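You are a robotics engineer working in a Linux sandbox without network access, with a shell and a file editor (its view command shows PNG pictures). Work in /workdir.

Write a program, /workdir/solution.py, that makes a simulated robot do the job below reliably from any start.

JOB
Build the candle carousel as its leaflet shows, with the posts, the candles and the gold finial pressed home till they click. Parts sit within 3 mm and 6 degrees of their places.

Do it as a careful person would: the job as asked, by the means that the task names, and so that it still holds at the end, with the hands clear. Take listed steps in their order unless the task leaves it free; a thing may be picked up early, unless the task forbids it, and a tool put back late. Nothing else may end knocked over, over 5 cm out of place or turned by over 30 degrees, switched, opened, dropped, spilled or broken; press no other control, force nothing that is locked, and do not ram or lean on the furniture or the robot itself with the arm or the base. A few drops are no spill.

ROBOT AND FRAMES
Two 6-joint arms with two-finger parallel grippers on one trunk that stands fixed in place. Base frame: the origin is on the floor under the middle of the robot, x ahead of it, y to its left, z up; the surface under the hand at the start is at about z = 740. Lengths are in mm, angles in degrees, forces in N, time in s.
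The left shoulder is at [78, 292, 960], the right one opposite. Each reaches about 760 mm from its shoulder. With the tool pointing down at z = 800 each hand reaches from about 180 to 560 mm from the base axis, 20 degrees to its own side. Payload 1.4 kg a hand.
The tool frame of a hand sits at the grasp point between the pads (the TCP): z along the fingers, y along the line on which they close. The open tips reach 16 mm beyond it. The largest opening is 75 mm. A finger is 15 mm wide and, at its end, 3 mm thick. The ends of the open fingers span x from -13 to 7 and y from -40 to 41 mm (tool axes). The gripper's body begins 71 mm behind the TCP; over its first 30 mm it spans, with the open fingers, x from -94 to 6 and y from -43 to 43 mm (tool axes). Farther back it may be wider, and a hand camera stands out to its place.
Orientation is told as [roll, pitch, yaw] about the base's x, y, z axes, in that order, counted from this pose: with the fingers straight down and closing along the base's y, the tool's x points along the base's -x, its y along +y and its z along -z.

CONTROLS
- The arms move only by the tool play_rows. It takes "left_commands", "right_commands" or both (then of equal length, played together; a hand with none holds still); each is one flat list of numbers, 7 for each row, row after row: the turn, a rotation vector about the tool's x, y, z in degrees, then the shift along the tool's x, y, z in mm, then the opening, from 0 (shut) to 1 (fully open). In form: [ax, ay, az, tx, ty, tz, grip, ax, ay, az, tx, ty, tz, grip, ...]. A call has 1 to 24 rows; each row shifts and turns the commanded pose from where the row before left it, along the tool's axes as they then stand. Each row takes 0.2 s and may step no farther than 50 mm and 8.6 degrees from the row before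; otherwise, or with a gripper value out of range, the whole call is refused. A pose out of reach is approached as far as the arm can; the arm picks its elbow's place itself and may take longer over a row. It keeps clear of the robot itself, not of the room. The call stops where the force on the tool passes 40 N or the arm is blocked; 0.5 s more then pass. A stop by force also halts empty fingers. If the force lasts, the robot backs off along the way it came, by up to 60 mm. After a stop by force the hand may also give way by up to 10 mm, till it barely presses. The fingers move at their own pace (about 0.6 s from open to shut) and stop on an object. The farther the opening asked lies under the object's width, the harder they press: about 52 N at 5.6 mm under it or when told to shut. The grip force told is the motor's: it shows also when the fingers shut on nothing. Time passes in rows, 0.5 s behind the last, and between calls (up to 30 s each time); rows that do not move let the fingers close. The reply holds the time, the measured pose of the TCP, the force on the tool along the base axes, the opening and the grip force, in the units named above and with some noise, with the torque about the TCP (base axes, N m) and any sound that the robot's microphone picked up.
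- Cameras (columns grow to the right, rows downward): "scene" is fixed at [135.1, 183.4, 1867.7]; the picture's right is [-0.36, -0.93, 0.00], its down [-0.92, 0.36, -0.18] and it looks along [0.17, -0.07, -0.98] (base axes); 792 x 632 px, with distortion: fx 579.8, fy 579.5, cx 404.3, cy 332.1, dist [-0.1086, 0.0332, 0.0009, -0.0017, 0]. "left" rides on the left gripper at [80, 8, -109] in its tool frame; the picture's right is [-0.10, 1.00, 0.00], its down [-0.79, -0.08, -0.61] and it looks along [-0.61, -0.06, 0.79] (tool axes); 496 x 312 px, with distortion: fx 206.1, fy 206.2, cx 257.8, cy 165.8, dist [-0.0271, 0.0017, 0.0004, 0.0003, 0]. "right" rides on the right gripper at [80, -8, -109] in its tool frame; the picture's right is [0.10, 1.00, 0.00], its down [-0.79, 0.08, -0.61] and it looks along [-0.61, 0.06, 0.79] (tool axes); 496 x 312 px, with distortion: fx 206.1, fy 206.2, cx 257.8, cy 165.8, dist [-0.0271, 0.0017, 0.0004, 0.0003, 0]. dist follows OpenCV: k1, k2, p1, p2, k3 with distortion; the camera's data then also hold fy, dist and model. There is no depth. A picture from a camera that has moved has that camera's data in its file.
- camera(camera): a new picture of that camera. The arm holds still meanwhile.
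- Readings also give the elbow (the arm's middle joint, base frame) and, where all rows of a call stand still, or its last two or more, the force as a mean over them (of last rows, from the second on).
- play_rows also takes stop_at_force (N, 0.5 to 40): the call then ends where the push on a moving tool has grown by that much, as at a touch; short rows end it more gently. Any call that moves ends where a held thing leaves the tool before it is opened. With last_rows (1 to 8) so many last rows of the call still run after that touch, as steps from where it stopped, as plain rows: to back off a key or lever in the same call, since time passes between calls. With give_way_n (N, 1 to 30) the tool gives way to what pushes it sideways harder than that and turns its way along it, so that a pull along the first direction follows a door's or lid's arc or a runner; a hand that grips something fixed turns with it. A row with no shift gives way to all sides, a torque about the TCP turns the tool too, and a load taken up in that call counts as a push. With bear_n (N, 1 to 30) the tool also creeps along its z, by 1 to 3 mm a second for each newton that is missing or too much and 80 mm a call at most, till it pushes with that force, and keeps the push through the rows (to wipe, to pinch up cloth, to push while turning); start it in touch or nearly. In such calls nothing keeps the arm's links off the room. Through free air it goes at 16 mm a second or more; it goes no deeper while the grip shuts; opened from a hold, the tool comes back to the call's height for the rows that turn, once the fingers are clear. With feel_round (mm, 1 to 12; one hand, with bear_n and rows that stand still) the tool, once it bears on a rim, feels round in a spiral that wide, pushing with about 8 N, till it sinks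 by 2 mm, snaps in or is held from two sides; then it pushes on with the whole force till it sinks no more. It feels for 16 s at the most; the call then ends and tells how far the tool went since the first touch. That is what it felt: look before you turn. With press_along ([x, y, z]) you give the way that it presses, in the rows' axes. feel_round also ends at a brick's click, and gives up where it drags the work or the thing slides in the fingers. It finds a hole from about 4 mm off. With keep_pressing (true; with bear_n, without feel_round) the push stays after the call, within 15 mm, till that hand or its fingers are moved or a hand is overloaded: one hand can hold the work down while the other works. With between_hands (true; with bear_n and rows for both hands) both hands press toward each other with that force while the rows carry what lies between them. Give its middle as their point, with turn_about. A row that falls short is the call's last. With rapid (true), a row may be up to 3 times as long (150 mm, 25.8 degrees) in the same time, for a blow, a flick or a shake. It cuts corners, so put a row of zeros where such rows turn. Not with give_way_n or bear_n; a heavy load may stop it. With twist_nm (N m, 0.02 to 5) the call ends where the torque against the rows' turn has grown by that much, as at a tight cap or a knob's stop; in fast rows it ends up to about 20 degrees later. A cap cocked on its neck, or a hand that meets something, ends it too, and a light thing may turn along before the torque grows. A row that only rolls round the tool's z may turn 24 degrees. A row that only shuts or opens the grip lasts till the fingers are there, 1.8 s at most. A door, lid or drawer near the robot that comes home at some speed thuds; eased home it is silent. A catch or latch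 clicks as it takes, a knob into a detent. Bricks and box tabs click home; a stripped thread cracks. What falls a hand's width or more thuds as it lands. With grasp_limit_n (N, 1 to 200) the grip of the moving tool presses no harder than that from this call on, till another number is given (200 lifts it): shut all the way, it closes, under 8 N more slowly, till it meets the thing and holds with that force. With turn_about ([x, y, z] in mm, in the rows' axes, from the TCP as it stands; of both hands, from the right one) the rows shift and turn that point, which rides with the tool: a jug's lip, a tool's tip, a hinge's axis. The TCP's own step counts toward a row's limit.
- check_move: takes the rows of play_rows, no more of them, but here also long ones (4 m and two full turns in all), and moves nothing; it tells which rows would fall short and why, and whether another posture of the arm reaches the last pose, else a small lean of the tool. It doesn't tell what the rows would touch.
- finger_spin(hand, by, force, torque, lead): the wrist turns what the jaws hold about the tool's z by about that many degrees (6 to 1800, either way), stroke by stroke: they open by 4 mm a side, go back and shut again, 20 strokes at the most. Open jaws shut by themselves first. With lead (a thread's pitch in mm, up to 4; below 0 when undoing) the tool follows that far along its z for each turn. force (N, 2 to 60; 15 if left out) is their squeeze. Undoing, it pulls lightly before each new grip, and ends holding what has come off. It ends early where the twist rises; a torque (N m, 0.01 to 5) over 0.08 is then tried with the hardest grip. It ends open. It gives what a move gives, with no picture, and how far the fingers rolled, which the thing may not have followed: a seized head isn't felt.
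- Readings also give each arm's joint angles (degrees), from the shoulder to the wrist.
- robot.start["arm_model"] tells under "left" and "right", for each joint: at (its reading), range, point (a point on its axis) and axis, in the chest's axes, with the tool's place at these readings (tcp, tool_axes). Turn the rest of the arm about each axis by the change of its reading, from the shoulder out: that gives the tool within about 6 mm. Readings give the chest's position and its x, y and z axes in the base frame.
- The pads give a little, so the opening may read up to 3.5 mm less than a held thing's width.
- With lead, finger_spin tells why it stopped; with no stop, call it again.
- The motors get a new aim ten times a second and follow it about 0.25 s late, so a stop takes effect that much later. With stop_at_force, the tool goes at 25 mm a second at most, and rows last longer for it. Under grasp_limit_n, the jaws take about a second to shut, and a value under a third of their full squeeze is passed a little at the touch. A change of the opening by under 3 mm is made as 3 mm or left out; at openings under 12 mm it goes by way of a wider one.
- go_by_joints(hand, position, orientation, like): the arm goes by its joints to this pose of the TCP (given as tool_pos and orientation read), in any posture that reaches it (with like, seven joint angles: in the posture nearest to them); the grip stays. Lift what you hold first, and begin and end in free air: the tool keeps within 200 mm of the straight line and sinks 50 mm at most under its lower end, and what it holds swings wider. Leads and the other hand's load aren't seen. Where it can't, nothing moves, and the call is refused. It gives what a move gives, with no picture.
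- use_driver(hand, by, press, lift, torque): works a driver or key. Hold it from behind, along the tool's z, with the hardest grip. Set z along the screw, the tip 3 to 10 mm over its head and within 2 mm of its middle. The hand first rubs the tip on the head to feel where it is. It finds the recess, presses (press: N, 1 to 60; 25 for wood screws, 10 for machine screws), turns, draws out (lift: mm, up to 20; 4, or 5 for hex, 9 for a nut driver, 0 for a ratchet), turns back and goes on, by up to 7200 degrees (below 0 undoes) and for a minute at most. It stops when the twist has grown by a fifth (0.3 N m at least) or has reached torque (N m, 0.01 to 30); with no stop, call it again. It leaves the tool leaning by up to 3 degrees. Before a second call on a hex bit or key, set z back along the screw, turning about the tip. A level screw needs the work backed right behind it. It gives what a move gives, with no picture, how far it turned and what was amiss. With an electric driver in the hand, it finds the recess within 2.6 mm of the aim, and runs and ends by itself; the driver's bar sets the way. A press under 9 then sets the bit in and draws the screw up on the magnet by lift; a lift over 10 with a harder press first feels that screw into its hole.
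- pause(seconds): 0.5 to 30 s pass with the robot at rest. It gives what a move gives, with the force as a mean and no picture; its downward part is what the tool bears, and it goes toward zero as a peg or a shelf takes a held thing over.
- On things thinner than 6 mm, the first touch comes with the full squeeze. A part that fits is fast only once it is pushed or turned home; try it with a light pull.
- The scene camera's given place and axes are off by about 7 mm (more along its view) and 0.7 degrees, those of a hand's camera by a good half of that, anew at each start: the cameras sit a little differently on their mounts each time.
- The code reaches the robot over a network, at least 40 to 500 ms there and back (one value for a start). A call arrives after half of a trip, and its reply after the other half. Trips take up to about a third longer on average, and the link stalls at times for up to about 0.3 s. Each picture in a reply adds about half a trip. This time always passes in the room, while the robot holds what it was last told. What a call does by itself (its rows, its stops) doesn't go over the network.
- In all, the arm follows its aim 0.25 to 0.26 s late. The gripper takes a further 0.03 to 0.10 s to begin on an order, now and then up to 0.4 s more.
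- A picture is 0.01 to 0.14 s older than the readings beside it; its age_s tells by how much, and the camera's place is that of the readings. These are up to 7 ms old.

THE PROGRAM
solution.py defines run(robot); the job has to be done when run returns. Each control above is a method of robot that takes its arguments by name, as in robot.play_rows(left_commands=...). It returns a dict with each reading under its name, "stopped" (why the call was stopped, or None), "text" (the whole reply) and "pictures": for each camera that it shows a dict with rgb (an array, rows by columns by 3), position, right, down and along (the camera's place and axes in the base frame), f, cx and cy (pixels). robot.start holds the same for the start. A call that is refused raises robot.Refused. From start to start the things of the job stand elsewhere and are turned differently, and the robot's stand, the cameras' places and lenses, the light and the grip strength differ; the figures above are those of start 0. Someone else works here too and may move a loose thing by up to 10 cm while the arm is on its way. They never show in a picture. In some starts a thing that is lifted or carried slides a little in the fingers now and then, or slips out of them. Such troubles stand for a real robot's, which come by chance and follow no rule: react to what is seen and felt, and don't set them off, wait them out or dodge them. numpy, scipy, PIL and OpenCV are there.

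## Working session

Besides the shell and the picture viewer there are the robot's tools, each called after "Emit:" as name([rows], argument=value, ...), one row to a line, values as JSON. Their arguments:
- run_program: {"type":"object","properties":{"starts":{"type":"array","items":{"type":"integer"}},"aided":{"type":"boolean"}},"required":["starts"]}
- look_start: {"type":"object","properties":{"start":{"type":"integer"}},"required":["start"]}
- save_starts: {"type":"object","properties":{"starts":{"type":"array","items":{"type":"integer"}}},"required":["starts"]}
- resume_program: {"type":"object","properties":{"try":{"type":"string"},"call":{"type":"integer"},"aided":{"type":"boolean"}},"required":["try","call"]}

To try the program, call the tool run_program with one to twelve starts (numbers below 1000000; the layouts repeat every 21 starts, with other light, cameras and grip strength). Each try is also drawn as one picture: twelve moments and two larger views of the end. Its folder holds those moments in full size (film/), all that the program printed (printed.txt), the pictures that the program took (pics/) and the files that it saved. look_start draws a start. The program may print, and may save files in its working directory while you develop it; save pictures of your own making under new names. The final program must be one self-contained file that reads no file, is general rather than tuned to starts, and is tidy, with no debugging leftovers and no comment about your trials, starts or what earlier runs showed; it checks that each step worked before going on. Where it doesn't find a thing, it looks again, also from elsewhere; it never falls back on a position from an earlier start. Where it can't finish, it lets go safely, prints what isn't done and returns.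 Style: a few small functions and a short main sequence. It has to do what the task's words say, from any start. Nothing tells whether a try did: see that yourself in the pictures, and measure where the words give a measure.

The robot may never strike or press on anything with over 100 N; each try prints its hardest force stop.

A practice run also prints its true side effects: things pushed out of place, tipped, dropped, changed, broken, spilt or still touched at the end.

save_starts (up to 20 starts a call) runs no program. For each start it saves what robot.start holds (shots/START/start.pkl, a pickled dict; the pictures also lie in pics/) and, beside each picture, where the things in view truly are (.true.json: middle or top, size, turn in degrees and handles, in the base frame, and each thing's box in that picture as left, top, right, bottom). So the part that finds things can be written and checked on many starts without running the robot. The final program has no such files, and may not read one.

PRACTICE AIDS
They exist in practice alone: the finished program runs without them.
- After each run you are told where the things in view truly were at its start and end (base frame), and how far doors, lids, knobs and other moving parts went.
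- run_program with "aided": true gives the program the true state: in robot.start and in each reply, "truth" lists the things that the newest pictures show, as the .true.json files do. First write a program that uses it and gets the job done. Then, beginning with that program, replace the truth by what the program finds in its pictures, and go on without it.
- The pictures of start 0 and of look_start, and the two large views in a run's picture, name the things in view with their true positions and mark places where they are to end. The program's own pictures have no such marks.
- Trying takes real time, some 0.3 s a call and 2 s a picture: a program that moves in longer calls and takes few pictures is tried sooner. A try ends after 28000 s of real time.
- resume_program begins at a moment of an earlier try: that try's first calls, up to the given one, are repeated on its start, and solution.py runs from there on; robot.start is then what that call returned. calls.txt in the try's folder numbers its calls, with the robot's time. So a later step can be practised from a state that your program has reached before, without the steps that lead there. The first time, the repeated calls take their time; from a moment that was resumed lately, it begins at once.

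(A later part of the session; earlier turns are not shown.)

View /workdir/v/s.png

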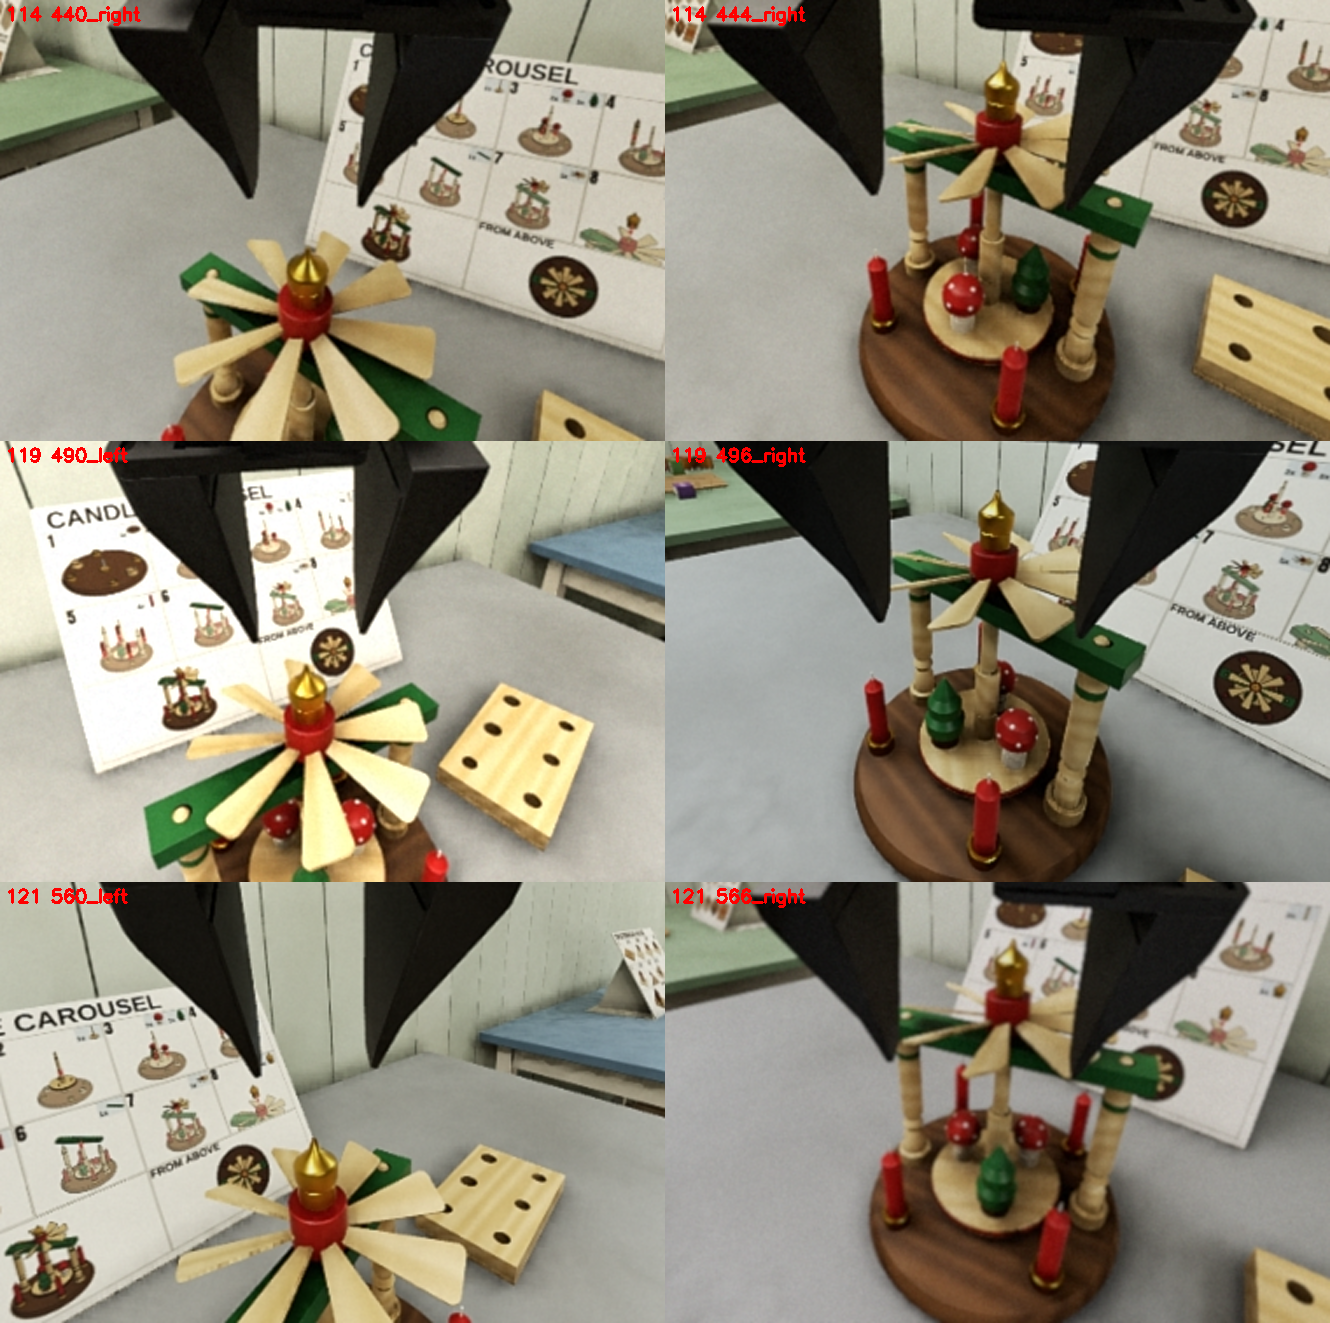

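```bash
cd /workdir; cmp solution.py final_035.py && echo same
```

```text
same
```

Emit:
run_program(starts=[124,125,126,127,128,129,130,131,132])

```text
start 124: the program ran to its end; ended at 896 s after 460 calls; force stops 0; side effects: none; picture: runs/036_start124/film.png
truly, at the start (base frame, mm): carousel base middle [453.0, 197.0, 768.0], turned -88.0 degrees; carousel turntable middle [490.0, 395.0, 829.0], turned 31.0 degrees; wooden fir tree middle [297.0, 225.0, 771.0], turned 42.0 degrees; wooden toadstool middle [384.0, 403.0, 763.0], turned 178.0 degrees; wooden toadstool middle [332.0, 467.0, 763.0], turned -172.0 degrees; green bridge middle [225.0, 70.0, 747.0], turned 81.0 degrees; carousel fan wheel middle [380.0, -181.0, 752.0], turned 167.0 degrees; turned post middle [584.0, -51.0, 818.0], turned -95.0 degrees; turned post middle [580.0, -111.0, 818.0], turned -95.0 degrees; red carousel candle middle [529.0, 14.0, 778.0], turned -95.0 degrees; red carousel candle middle [525.0, -46.0, 778.0], turned -95.0 degrees; red carousel candle middle [520.0, -106.0, 778.0], turned -95.0 degrees; red carousel candle middle [589.0, 9.0, 778.0], turned -95.0 degrees; gold finial middle [226.0, 534.0, 751.0], turned 1.0 degrees; drilled storage block middle [555.0, -49.0, 751.0], turned -95.0 degrees; carousel leaflet middle [718.0, 298.0, 873.0], turned -89.0 degrees
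truly, at the end (base frame, mm): carousel base middle [450.0, 196.0, 768.0], turned -74.0 degrees; carousel turntable middle [450.0, 196.0, 855.0], turned 136.0 degrees; wooden fir tree middle [472.0, 220.0, 805.0], turned -176.0 degrees; wooden toadstool middle [459.0, 165.0, 797.0], turned -89.0 degrees; wooden toadstool middle [419.0, 205.0, 797.0], turned 168.0 degrees; green bridge middle [451.0, 196.0, 897.0], turned 106.0 degrees; carousel fan wheel middle [450.0, 196.0, 923.0], turned -177.0 degrees; turned post middle [428.0, 271.0, 833.0], turned -55.0 degrees; turned post middle [471.0, 121.0, 833.0], turned -64.0 degrees; red carousel candle middle [525.0, 157.0, 793.0], turned -135.0 degrees; red carousel candle middle [494.0, 269.0, 793.0], turned -124.0 degrees; red carousel candle middle [406.0, 124.0, 793.0], turned -30.0 degrees; red carousel candle middle [374.0, 235.0, 793.0], turned -65.0 degrees; gold finial middle [450.0, 196.0, 953.0], turned 170.0 degrees
The carousel is built.

start 125: the program ran to its end; ended at 945 s after 446 calls; force stops 0; side effects: none; picture: runs/036_start125/film.png
truly, at the start (base frame, mm): carousel base middle [462.0, 160.0, 768.0], turned -100.0 degrees; carousel turntable middle [478.0, 396.0, 829.0], turned -161.0 degrees; wooden fir tree middle [339.0, 455.0, 771.0], turned -150.0 degrees; wooden toadstool middle [338.0, 384.0, 763.0], turned -14.0 degrees; wooden toadstool middle [502.0, 532.0, 763.0], turned -152.0 degrees; green bridge middle [279.0, 160.0, 747.0], turned 106.0 degrees; carousel fan wheel middle [294.0, -201.0, 752.0], turned -117.0 degrees; turned post middle [545.0, -104.0, 818.0], turned -93.0 degrees; turned post middle [541.0, -164.0, 818.0], turned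 -93.0 degrees; red carousel candle middle [488.0, -41.0, 778.0], turned -93.0 degrees; red carousel candle middle [485.0, -101.0, 778.0], turned -93.0 degrees; red carousel candle middle [482.0, -161.0, 778.0], turned -93.0 degrees; red carousel candle middle [548.0, -44.0, 778.0], turned -93.0 degrees; gold finial middle [353.0, -40.0, 751.0], turned 174.0 degrees; drilled storage block middle [515.0, -102.0, 751.0], turned -93.0 degrees
truly, at the end (base frame, mm): carousel base middle [446.0, 162.0, 768.0], turned -101.0 degrees; carousel turntable middle [446.0, 162.0, 855.0], turned 83.0 degrees; wooden fir tree middle [426.0, 136.0, 805.0], turned -130.0 degrees; wooden toadstool middle [479.0, 157.0, 797.0], turned 119.0 degrees; wooden toadstool middle [433.0, 192.0, 797.0], turned 110.0 degrees; green bridge middle [447.0, 162.0, 897.0], turned 79.0 degrees; carousel fan wheel middle [446.0, 163.0, 923.0], turned -43.0 degrees; turned post middle [461.0, 238.0, 833.0], turned -73.0 degrees; turned post middle [432.0, 85.0, 833.0], turned -82.0 degrees; red carousel candle middle [518.0, 207.0, 793.0], turned -152.0 degrees; red carousel candle middle [396.0, 230.0, 793.0], turned -53.0 degrees; red carousel candle middle [496.0, 93.0, 793.0], turned -33.0 degrees; red carousel candle middle [374.0, 116.0, 793.0], turned -63.0 degrees; gold finial middle [446.0, 162.0, 953.0], turned -131.0 degrees
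The carousel is built.

start 126: the program ran to its end; ended at 918 s after 437 calls; force stops 0; side effects: none; picture: runs/036_start126/film.png
truly, at the start (base frame, mm): carousel base middle [457.0, 194.0, 768.0], turned -178.0 degrees; carousel turntable middle [489.0, 493.0, 829.0], turned 116.0 degrees; wooden fir tree middle [321.0, 339.0, 771.0], turned 141.0 degrees; wooden toadstool middle [285.0, 429.0, 763.0], turned 177.0 degrees; wooden toadstool middle [362.0, 598.0, 763.0], turned 77.0 degrees; green bridge middle [224.0, 244.0, 747.0], turned -84.0 degrees; carousel fan wheel middle [348.0, -160.0, 752.0], turned -65.0 degrees; turned post middle [565.0, -36.0, 818.0], turned -86.0 degrees; turned post middle [570.0, -96.0, 818.0], turned -86.0 degrees; red carousel candle middle [501.0, 19.0, 778.0], turned -86.0 degrees; red carousel candle middle [505.0, -41.0, 778.0], turned -86.0 degrees; red carousel candle middle [510.0, -101.0, 778.0], turned -86.0 degrees; red carousel candle middle [560.0, 24.0, 778.0], turned -86.0 degrees; gold finial middle [302.0, 144.0, 751.0], turned -91.0 degrees
truly, at the end (base frame, mm): carousel base middle [457.0, 194.0, 768.0], turned -178.0 degrees; carousel turntable middle [457.0, 194.0, 855.0], turned -41.0 degrees; wooden fir tree middle [436.0, 169.0, 805.0], turned -159.0 degrees; wooden toadstool middle [446.0, 225.0, 797.0], turned 98.0 degrees; wooden toadstool middle [489.0, 187.0, 797.0], turned -131.0 degrees; green bridge middle [458.0, 194.0, 897.0], turned 2.0 degrees; carousel fan wheel middle [456.0, 194.0, 923.0], turned 24.0 degrees; turned post middle [535.0, 196.0, 833.0], turned -115.0 degrees; turned post middle [379.0, 191.0, 833.0], turned -55.0 degrees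; red carousel candle middle [517.0, 133.0, 793.0], turned -54.0 degrees; red carousel candle middle [401.0, 130.0, 793.0], turned -75.0 degrees; red carousel candle middle [397.0, 254.0, 793.0], turned -67.0 degrees; red carousel candle middle [513.0, 257.0, 793.0], turned -56.0 degrees; gold finial middle [457.0, 194.0, 953.0], turned -173.0 degrees
the finial is not where it was
The carousel is built.

start 127: the program ran to its end; ended at 1134 s after 600 calls; force stops 0; side effects: none; picture: runs/036_start127/film.png
truly, at the start (base frame, mm): carousel base middle [507.0, 104.0, 768.0], turned -86.0 degrees; carousel turntable middle [522.0, 398.0, 829.0], turned -73.0 degrees; wooden fir tree middle [304.0, 239.0, 771.0], turned 144.0 degrees; wooden toadstool middle [363.0, 376.0, 763.0], turned -91.0 degrees; wooden toadstool middle [530.0, 300.0, 763.0], turned 96.0 degrees; green bridge middle [295.0, 86.0, 747.0], turned 103.0 degrees; carousel fan wheel middle [337.0, -223.0, 752.0], turned -93.0 degrees; turned post middle [531.0, -162.0, 818.0], turned -75.0 degrees; turned post middle [547.0, -220.0, 818.0], turned -75.0 degrees; red carousel candle middle [458.0, -120.0, 778.0], turned -75.0 degrees; red carousel candle middle [473.0, -178.0, 778.0], turned -75.0 degrees; red carousel candle middle [489.0, -236.0, 778.0], turned -75.0 degrees; red carousel candle middle [516.0, -104.0, 778.0], turned -75.0 degrees; gold finial middle [363.0, 254.0, 751.0], turned 90.0 degrees; drilled storage block middle [502.0, -170.0, 751.0], turned -75.0 degrees; carousel leaflet middle [734.0, 87.0, 873.0], turned -91.0 degrees
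truly, at the end (base frame, mm): carousel base middle [488.0, 105.0, 768.0], turned -85.0 degrees; carousel turntable middle [488.0, 105.0, 855.0], turned -109.0 degrees; wooden fir tree middle [495.0, 73.0, 805.0], turned 144.0 degrees; wooden toadstool middle [513.0, 128.0, 797.0], turned 127.0 degrees; wooden toadstool middle [458.0, 116.0, 797.0], turned 78.0 degrees; green bridge middle [489.0, 105.0, 897.0], turned 95.0 degrees; carousel fan wheel middle [488.0, 105.0, 923.0], turned -51.0 degrees; turned post middle [482.0, 183.0, 833.0], turned -64.0 degrees; turned post middle [495.0, 28.0, 833.0], turned -45.0 degrees; red carousel candle middle [555.0, 53.0, 793.0], turned -15.0 degrees; red carousel candle middle [422.0, 158.0, 793.0], turned -42.0 degrees; red carousel candle middle [431.0, 42.0, 793.0], turned -13.0 degrees; red carousel candle middle [545.0, 168.0, 793.0], turned -113.0 degrees; gold finial middle [488.0, 105.0, 953.0], turned 167.0 degrees
the candle 2 did not go into its seat
The carousel is built.

start 128: the program ran to its end; ended at 805 s after 419 calls; force stops 0; side effects: none; picture: runs/036_start128/film.png
truly, at the start (base frame, mm): carousel base middle [489.0, 36.0, 768.0], turned -93.0 degrees; carousel turntable middle [562.0, 237.0, 829.0], turned -68.0 degrees; wooden fir tree middle [382.0, 192.0, 771.0], turned -48.0 degrees; wooden toadstool middle [385.0, 447.0, 763.0], turned -74.0 degrees; wooden toadstool middle [597.0, 373.0, 763.0], turned 144.0 degrees; green bridge middle [306.0, 27.0, 747.0], turned 107.0 degrees; carousel fan wheel middle [372.0, -201.0, 752.0], turned -33.0 degrees; turned post middle [596.0, -223.0, 818.0], turned -82.0 degrees; turned post middle [605.0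, -282.0, 818.0], turned -82.0 degrees; red carousel candle middle [528.0, -172.0, 778.0], turned -82.0 degrees; red carousel candle middle [537.0, -232.0, 778.0], turned -82.0 degrees; red carousel candle middle [546.0, -291.0, 778.0], turned -82.0 degrees; red carousel candle middle [588.0, -164.0, 778.0], turned -82.0 degrees; gold finial middle [311.0, 339.0, 751.0], turned 166.0 degrees; drilled storage block middle [567.0, -227.0, 751.0], turned -82.0 degrees
truly, at the end (base frame, mm): carousel base middle [489.0, 35.0, 768.0], turned -93.0 degrees; carousel turntable middle [489.0, 36.0, 855.0], turned -87.0 degrees; wooden fir tree middle [507.0, 8.0, 805.0], turned -27.0 degrees; wooden toadstool middle [505.0, 65.0, 797.0], turned 177.0 degrees; wooden toadstool middle [456.0, 34.0, 797.0], turned 112.0 degrees; green bridge middle [490.0, 35.0, 897.0], turned 87.0 degrees; carousel fan wheel middle [489.0, 36.0, 923.0], turned -10.0 degrees; turned post middle [493.0, 113.0, 833.0], turned -90.0 degrees; turned post middle [485.0, -42.0, 833.0], turned -62.0 degrees; red carousel candle middle [554.0, 90.0, 793.0], turned -131.0 degrees; red carousel candle middle [430.0, 97.0, 793.0], turned -52.0 degrees; red carousel candle middle [424.0, -19.0, 793.0], turned -21.0 degrees; red carousel candle middle [548.0, -26.0, 793.0], turned -12.0 degrees; gold finial middle [489.0, 36.0, 953.0], turned 152.0 degrees
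The carousel is built.

start 129: the program ran to its end; ended at 917 s after 453 calls; force stops 0; side effects: none; picture: runs/036_start129/film.png
truly, at the start (base frame, mm): carousel base middle [451.0, -2.0, 768.0], turned -87.0 degrees; carousel turntable middle [463.0, 260.0, 829.0], turned -101.0 degrees; wooden fir tree middle [464.0, 156.0, 771.0], turned 149.0 degrees; wooden toadstool middle [265.0, 329.0, 763.0], turned 45.0 degrees; wooden toadstool middle [360.0, 243.0, 763.0], turned -159.0 degrees; green bridge middle [279.0, 70.0, 747.0], turned 70.0 degrees; carousel fan wheel middle [367.0, -321.0, 752.0], turned -177.0 degrees; turned post middle [577.0, -229.0, 818.0], turned -93.0 degrees; turned post middle [573.0, -289.0, 818.0], turned -93.0 degrees; red carousel candle middle [520.0, -166.0, 778.0], turned -93.0 degrees; red carousel candle middle [517.0, -226.0, 778.0], turned -93.0 degrees; red carousel candle middle [513.0, -285.0, 778.0], turned -93.0 degrees; red carousel candle middle [580.0, -169.0, 778.0], turned -93.0 degrees; gold finial middle [232.0, 249.0, 751.0], turned -168.0 degrees
truly, at the end (base frame, mm): carousel base middle [451.0, -2.0, 768.0], turned -87.0 degrees; carousel turntable middle [451.0, -2.0, 855.0], turned -132.0 degrees; wooden toadstool middle [445.0, -34.0, 797.0], turned 33.0 degrees; wooden toadstool middle [427.0, 20.0, 797.0], turned -160.0 degrees; green bridge middle [452.0, -1.0, 897.0], turned 93.0 degrees; carousel fan wheel middle [451.0, -2.0, 923.0], turned -164.0 degrees; turned post middle [456.0, -80.0, 833.0], turned -73.0 degrees; turned post middle [446.0, 76.0, 833.0], turned -83.0 degrees; red carousel candle middle [510.0, 60.0, 793.0], turned -163.0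 degrees; red carousel candle middle [517.0, -56.0, 793.0], turned -68.0 degrees; red carousel candle middle [386.0, 53.0, 793.0], turned -73.0 degrees; red carousel candle middle [393.0, -63.0, 793.0], turned -35.0 degrees; gold finial middle [451.0, -2.0, 953.0], turned -164.0 degrees
The carousel is built.

start 130: the program ran to its end; ended at 1054 s after 537 calls; force stops 0; side effects: none; picture: runs/036_start130/film.png
truly, at the start (base frame, mm): carousel base middle [494.0, 31.0, 768.0], turned 92.0 degrees; carousel turntable middle [520.0, 276.0, 829.0], turned 113.0 degrees; wooden fir tree middle [386.0, 446.0, 771.0], turned -102.0 degrees; wooden toadstool middle [264.0, 272.0, 763.0], turned -86.0 degrees; wooden toadstool middle [383.0, 285.0, 763.0], turned -166.0 degrees; green bridge middle [324.0, 111.0, 747.0], turned 101.0 degrees; carousel fan wheel middle [321.0, -298.0, 752.0], turned -132.0 degrees; turned post middle [557.0, -189.0, 818.0], turned -96.0 degrees; turned post middle [551.0, -249.0, 818.0], turned -96.0 degrees; red carousel candle middle [503.0, -124.0, 778.0], turned -96.0 degrees; red carousel candle middle [497.0, -183.0, 778.0], turned -96.0 degrees; red carousel candle middle [491.0, -243.0, 778.0], turned -96.0 degrees; red carousel candle middle [563.0, -130.0, 778.0], turned -96.0 degrees; gold finial middle [248.0, 364.0, 751.0], turned -29.0 degrees; drilled storage block middle [527.0, -186.0, 751.0], turned -96.0 degrees
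truly, at the end (base frame, mm): carousel base middle [492.0, 45.0, 768.0], turned 92.0 degrees; carousel turntable middle [492.0, 45.0, 855.0], turned -135.0 degrees; wooden fir tree middle [469.0, 68.0, 805.0], turned -163.0 degrees; wooden toadstool middle [523.0, 54.0, 797.0], turned 35.0 degrees; wooden toadstool middle [483.0, 13.0, 797.0], turned -96.0 degrees; green bridge middle [492.0, 45.0, 897.0], turned 92.0 degrees; carousel fan wheel middle [491.0, 45.0, 923.0], turned -98.0 degrees; turned post middle [489.0, 123.0, 833.0], turned -76.0 degrees; turned post middle [494.0, -33.0, 833.0], turned -77.0 degrees; red carousel candle middle [556.0, -10.0, 793.0], turned -167.0 degrees; red carousel candle middle [551.0, 106.0, 793.0], turned -163.0 degrees; red carousel candle middle [432.0, -15.0, 793.0], turned -37.0 degrees; red carousel candle middle [427.0, 101.0, 793.0], turned -57.0 degrees; gold finial middle [492.0, 45.0, 953.0], turned -28.0 degrees
the finial is not between the fingers
The carousel is built.

start 131: the program ran to its end; ended at 900 s after 478 calls; force stops 0; side effects: none; picture: runs/036_start131/film.png
truly, at the start (base frame, mm): carousel base middle [457.0, 0.0, 768.0], turned 112.0 degrees; carousel turntable middle [310.0, 332.0, 829.0], turned 39.0 degrees; wooden fir tree middle [250.0, 209.0, 771.0], turned -13.0 degrees; wooden toadstool middle [492.0, 209.0, 763.0], turned -4.0 degrees; wooden toadstool middle [566.0, 231.0, 763.0], turned 109.0 degrees; green bridge middle [227.0, 41.0, 747.0], turned -84.0 degrees; carousel fan wheel middle [318.0, -373.0, 752.0], turned 81.0 degrees; turned post middle [529.0, -256.0, 818.0], turned -87.0 degrees; turned post middle [532.0, -316.0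, 818.0], turned -87.0 degrees; red carousel candle middle [465.0, -200.0, 778.0], turned -87.0 degrees; red carousel candle middle [469.0, -259.0, 778.0], turned -87.0 degrees; red carousel candle middle [472.0, -319.0, 778.0], turned -87.0 degrees; red carousel candle middle [525.0, -196.0, 778.0], turned -87.0 degrees; gold finial middle [310.0, 192.0, 751.0], turned -108.0 degrees; drilled storage block middle [499.0, -258.0, 751.0], turned -87.0 degrees
truly, at the end (base frame, mm): carousel base middle [457.0, 0.0, 768.0], turned 112.0 degrees; carousel turntable middle [457.0, 0.0, 855.0], turned 1.0 degrees; wooden fir tree middle [458.0, -32.0, 805.0], turned -17.0 degrees; wooden toadstool middle [486.0, 17.0, 797.0], turned -110.0 degrees; wooden toadstool middle [428.0, 16.0, 797.0], turned 90.0 degrees; green bridge middle [458.0, 0.0, 897.0], turned -68.0 degrees; carousel fan wheel middle [457.0, 0.0, 923.0], turned 95.0 degrees; turned post middle [427.0, 72.0, 833.0], turned -57.0 degrees; turned post middle [486.0, -72.0, 833.0], turned -36.0 degrees; red carousel candle middle [536.0, -31.0, 793.0], turned -117.0 degrees; red carousel candle middle [421.0, -77.0, 793.0], turned -76.0 degrees; red carousel candle middle [377.0, 30.0, 793.0], turned -26.0 degrees; red carousel candle middle [492.0, 77.0, 793.0], turned -137.0 degrees; gold finial middle [457.0, 0.0, 953.0], turned 150.0 degrees
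the bridge slipped out of the fingers
the bridge is lost
The carousel is built.

start 132: the program ran to its end; ended at 780 s after 432 calls; force stops 0; side effects: none; picture: runs/036_start132/film.png
truly, at the start (base frame, mm): carousel base middle [465.0, -50.0, 768.0], turned -90.0 degrees; carousel turntable middle [476.0, 180.0, 829.0], turned 19.0 degrees; wooden fir tree middle [386.0, -190.0, 771.0], turned -33.0 degrees; wooden toadstool middle [456.0, 292.0, 763.0], turned 147.0 degrees; wooden toadstool middle [629.0, 108.0, 763.0], turned 104.0 degrees; green bridge middle [317.0, -92.0, 747.0], turned 98.0 degrees; carousel fan wheel middle [422.0, -461.0, 752.0], turned 162.0 degrees; turned post middle [614.0, -273.0, 818.0], turned -94.0 degrees; turned post middle [610.0, -333.0, 818.0], turned -94.0 degrees; red carousel candle middle [559.0, -209.0, 778.0], turned -94.0 degrees; red carousel candle middle [554.0, -269.0, 778.0], turned -94.0 degrees; red carousel candle middle [550.0, -329.0, 778.0], turned -94.0 degrees; red carousel candle middle [618.0, -213.0, 778.0], turned -94.0 degrees; gold finial middle [287.0, 56.0, 751.0], turned 159.0 degrees; drilled storage block middle [584.0, -271.0, 751.0], turned -94.0 degrees
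truly, at the end (base frame, mm): carousel base middle [465.0, -50.0, 768.0], turned -90.0 degrees; carousel turntable middle [465.0, -50.0, 855.0], turned 1.0 degrees; wooden fir tree middle [466.0, -83.0, 805.0], turned 15.0 degrees; wooden toadstool middle [436.0, -35.0, 797.0], turned 117.0 degrees; green bridge middle [466.0, -49.0, 897.0], turned 90.0 degrees; carousel fan wheel middle [465.0, -51.0, 923.0], turned -137.0 degrees; turned post middle [465.0, 28.0, 833.0], turned -75.0 degrees; turned post middle [465.0, -128.0, 833.0], turned -65.0 degrees; red carousel candle middle [527.0, -108.0, 793.0], turned -65.0 degrees; red carousel candle middle [403.0, -108.0, 793.0], turned -45.0 degrees; red carousel candle middle [527.0, 8.0, 793.0], turned -5.0 degrees; red carousel candle middle [403.0, 8.0, 793.0], turned -85.0 degrees; gold finial middle [465.0, -50.0, 953.0], turned -162.0 degrees
The carousel is built.
```

```bash
cd /workdir; cmp solution.py runs/036_start132/solution.py && echo same; python3 - <<'E'
import cv2,numpy as np,glob
r=[]
for s in (129,132):
    f=[p for p in sorted(glob.glob(f'runs/036_start{s}/pics/*.png')) if 'scene' not in p][-1]
    im=cv2.imread(f)[::-1,::-1][60:,100:400]
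    im=cv2.resize(im,None,fx=2.2,fy=2.2,interpolation=cv2.INTER_CUBIC);cv2.putText(im,f'{s}',(5,20),0,.6,(0,0,255),2);r.append(im)
cv2.imwrite('v/s.png',np.hstack(r))
E
```

```text
same
```

View /workdir/v/s.png

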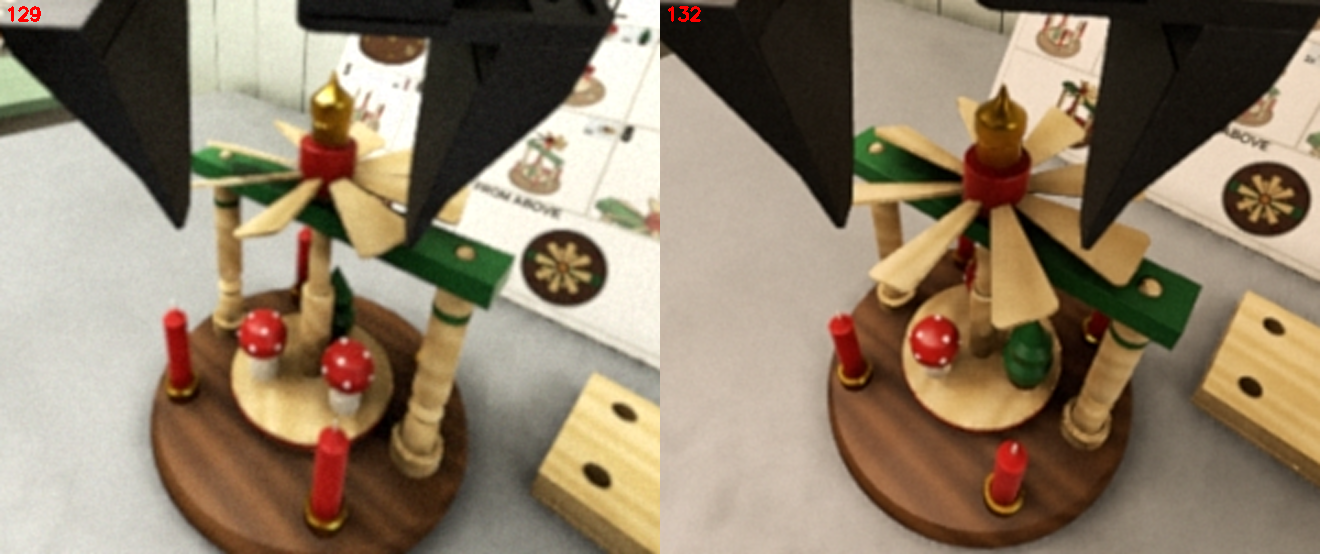

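```bash
cd /workdir && python3 - <<'E'
import cv2,numpy as np,glob,os
fs=[p for p in sorted(glob.glob('runs/036_start132/pics/*.png')) if 'scene' not in p][-24:-1:2]
r=[]
for f in fs:
    im=cv2.imread(f)[::-1,::-1][72:,70:420].copy();cv2.putText(im,os.path.basename(f)[:-4],(5,16),0,.5,(0,0,255),2);r.append(im)
cv2.imwrite('v/s.png',np.vstack([np.hstack(r[i:i+4]) for i in (0,4,8)]))
E
```

```text
(no output)
```

View /workdir/v/s.png

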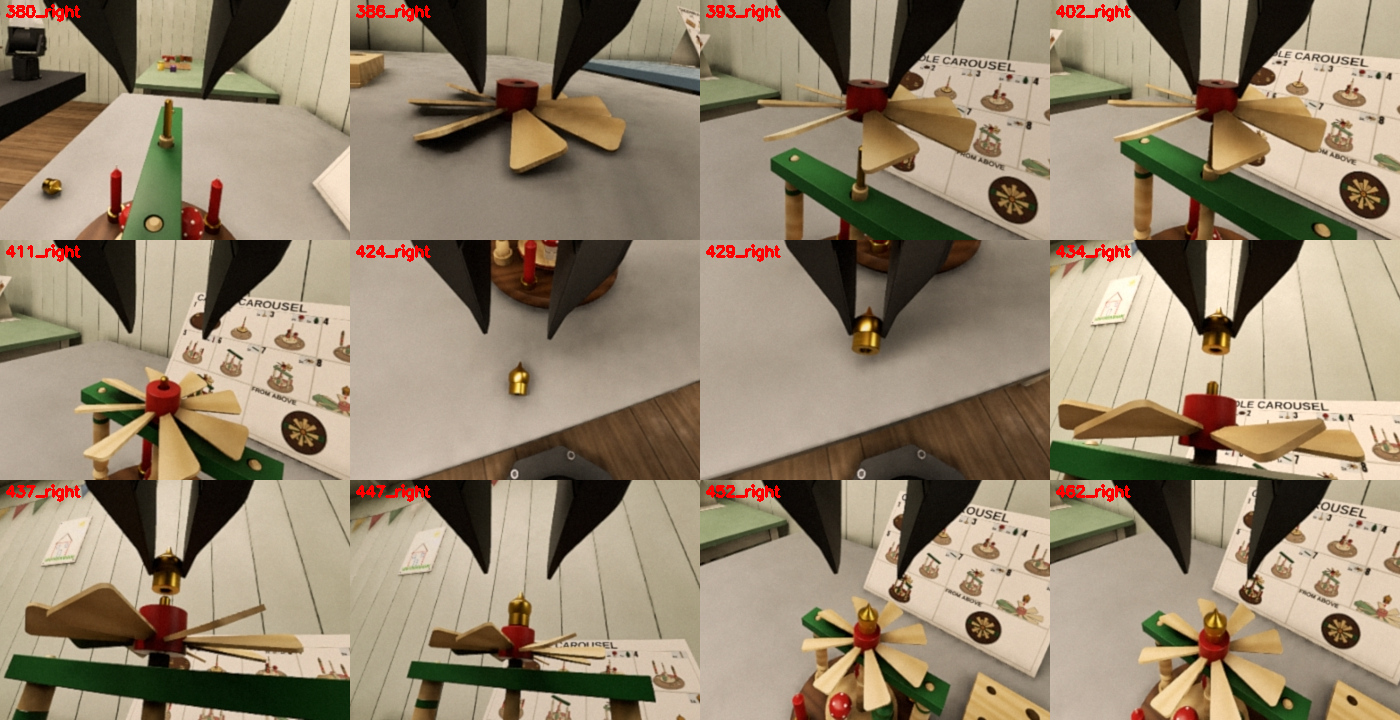

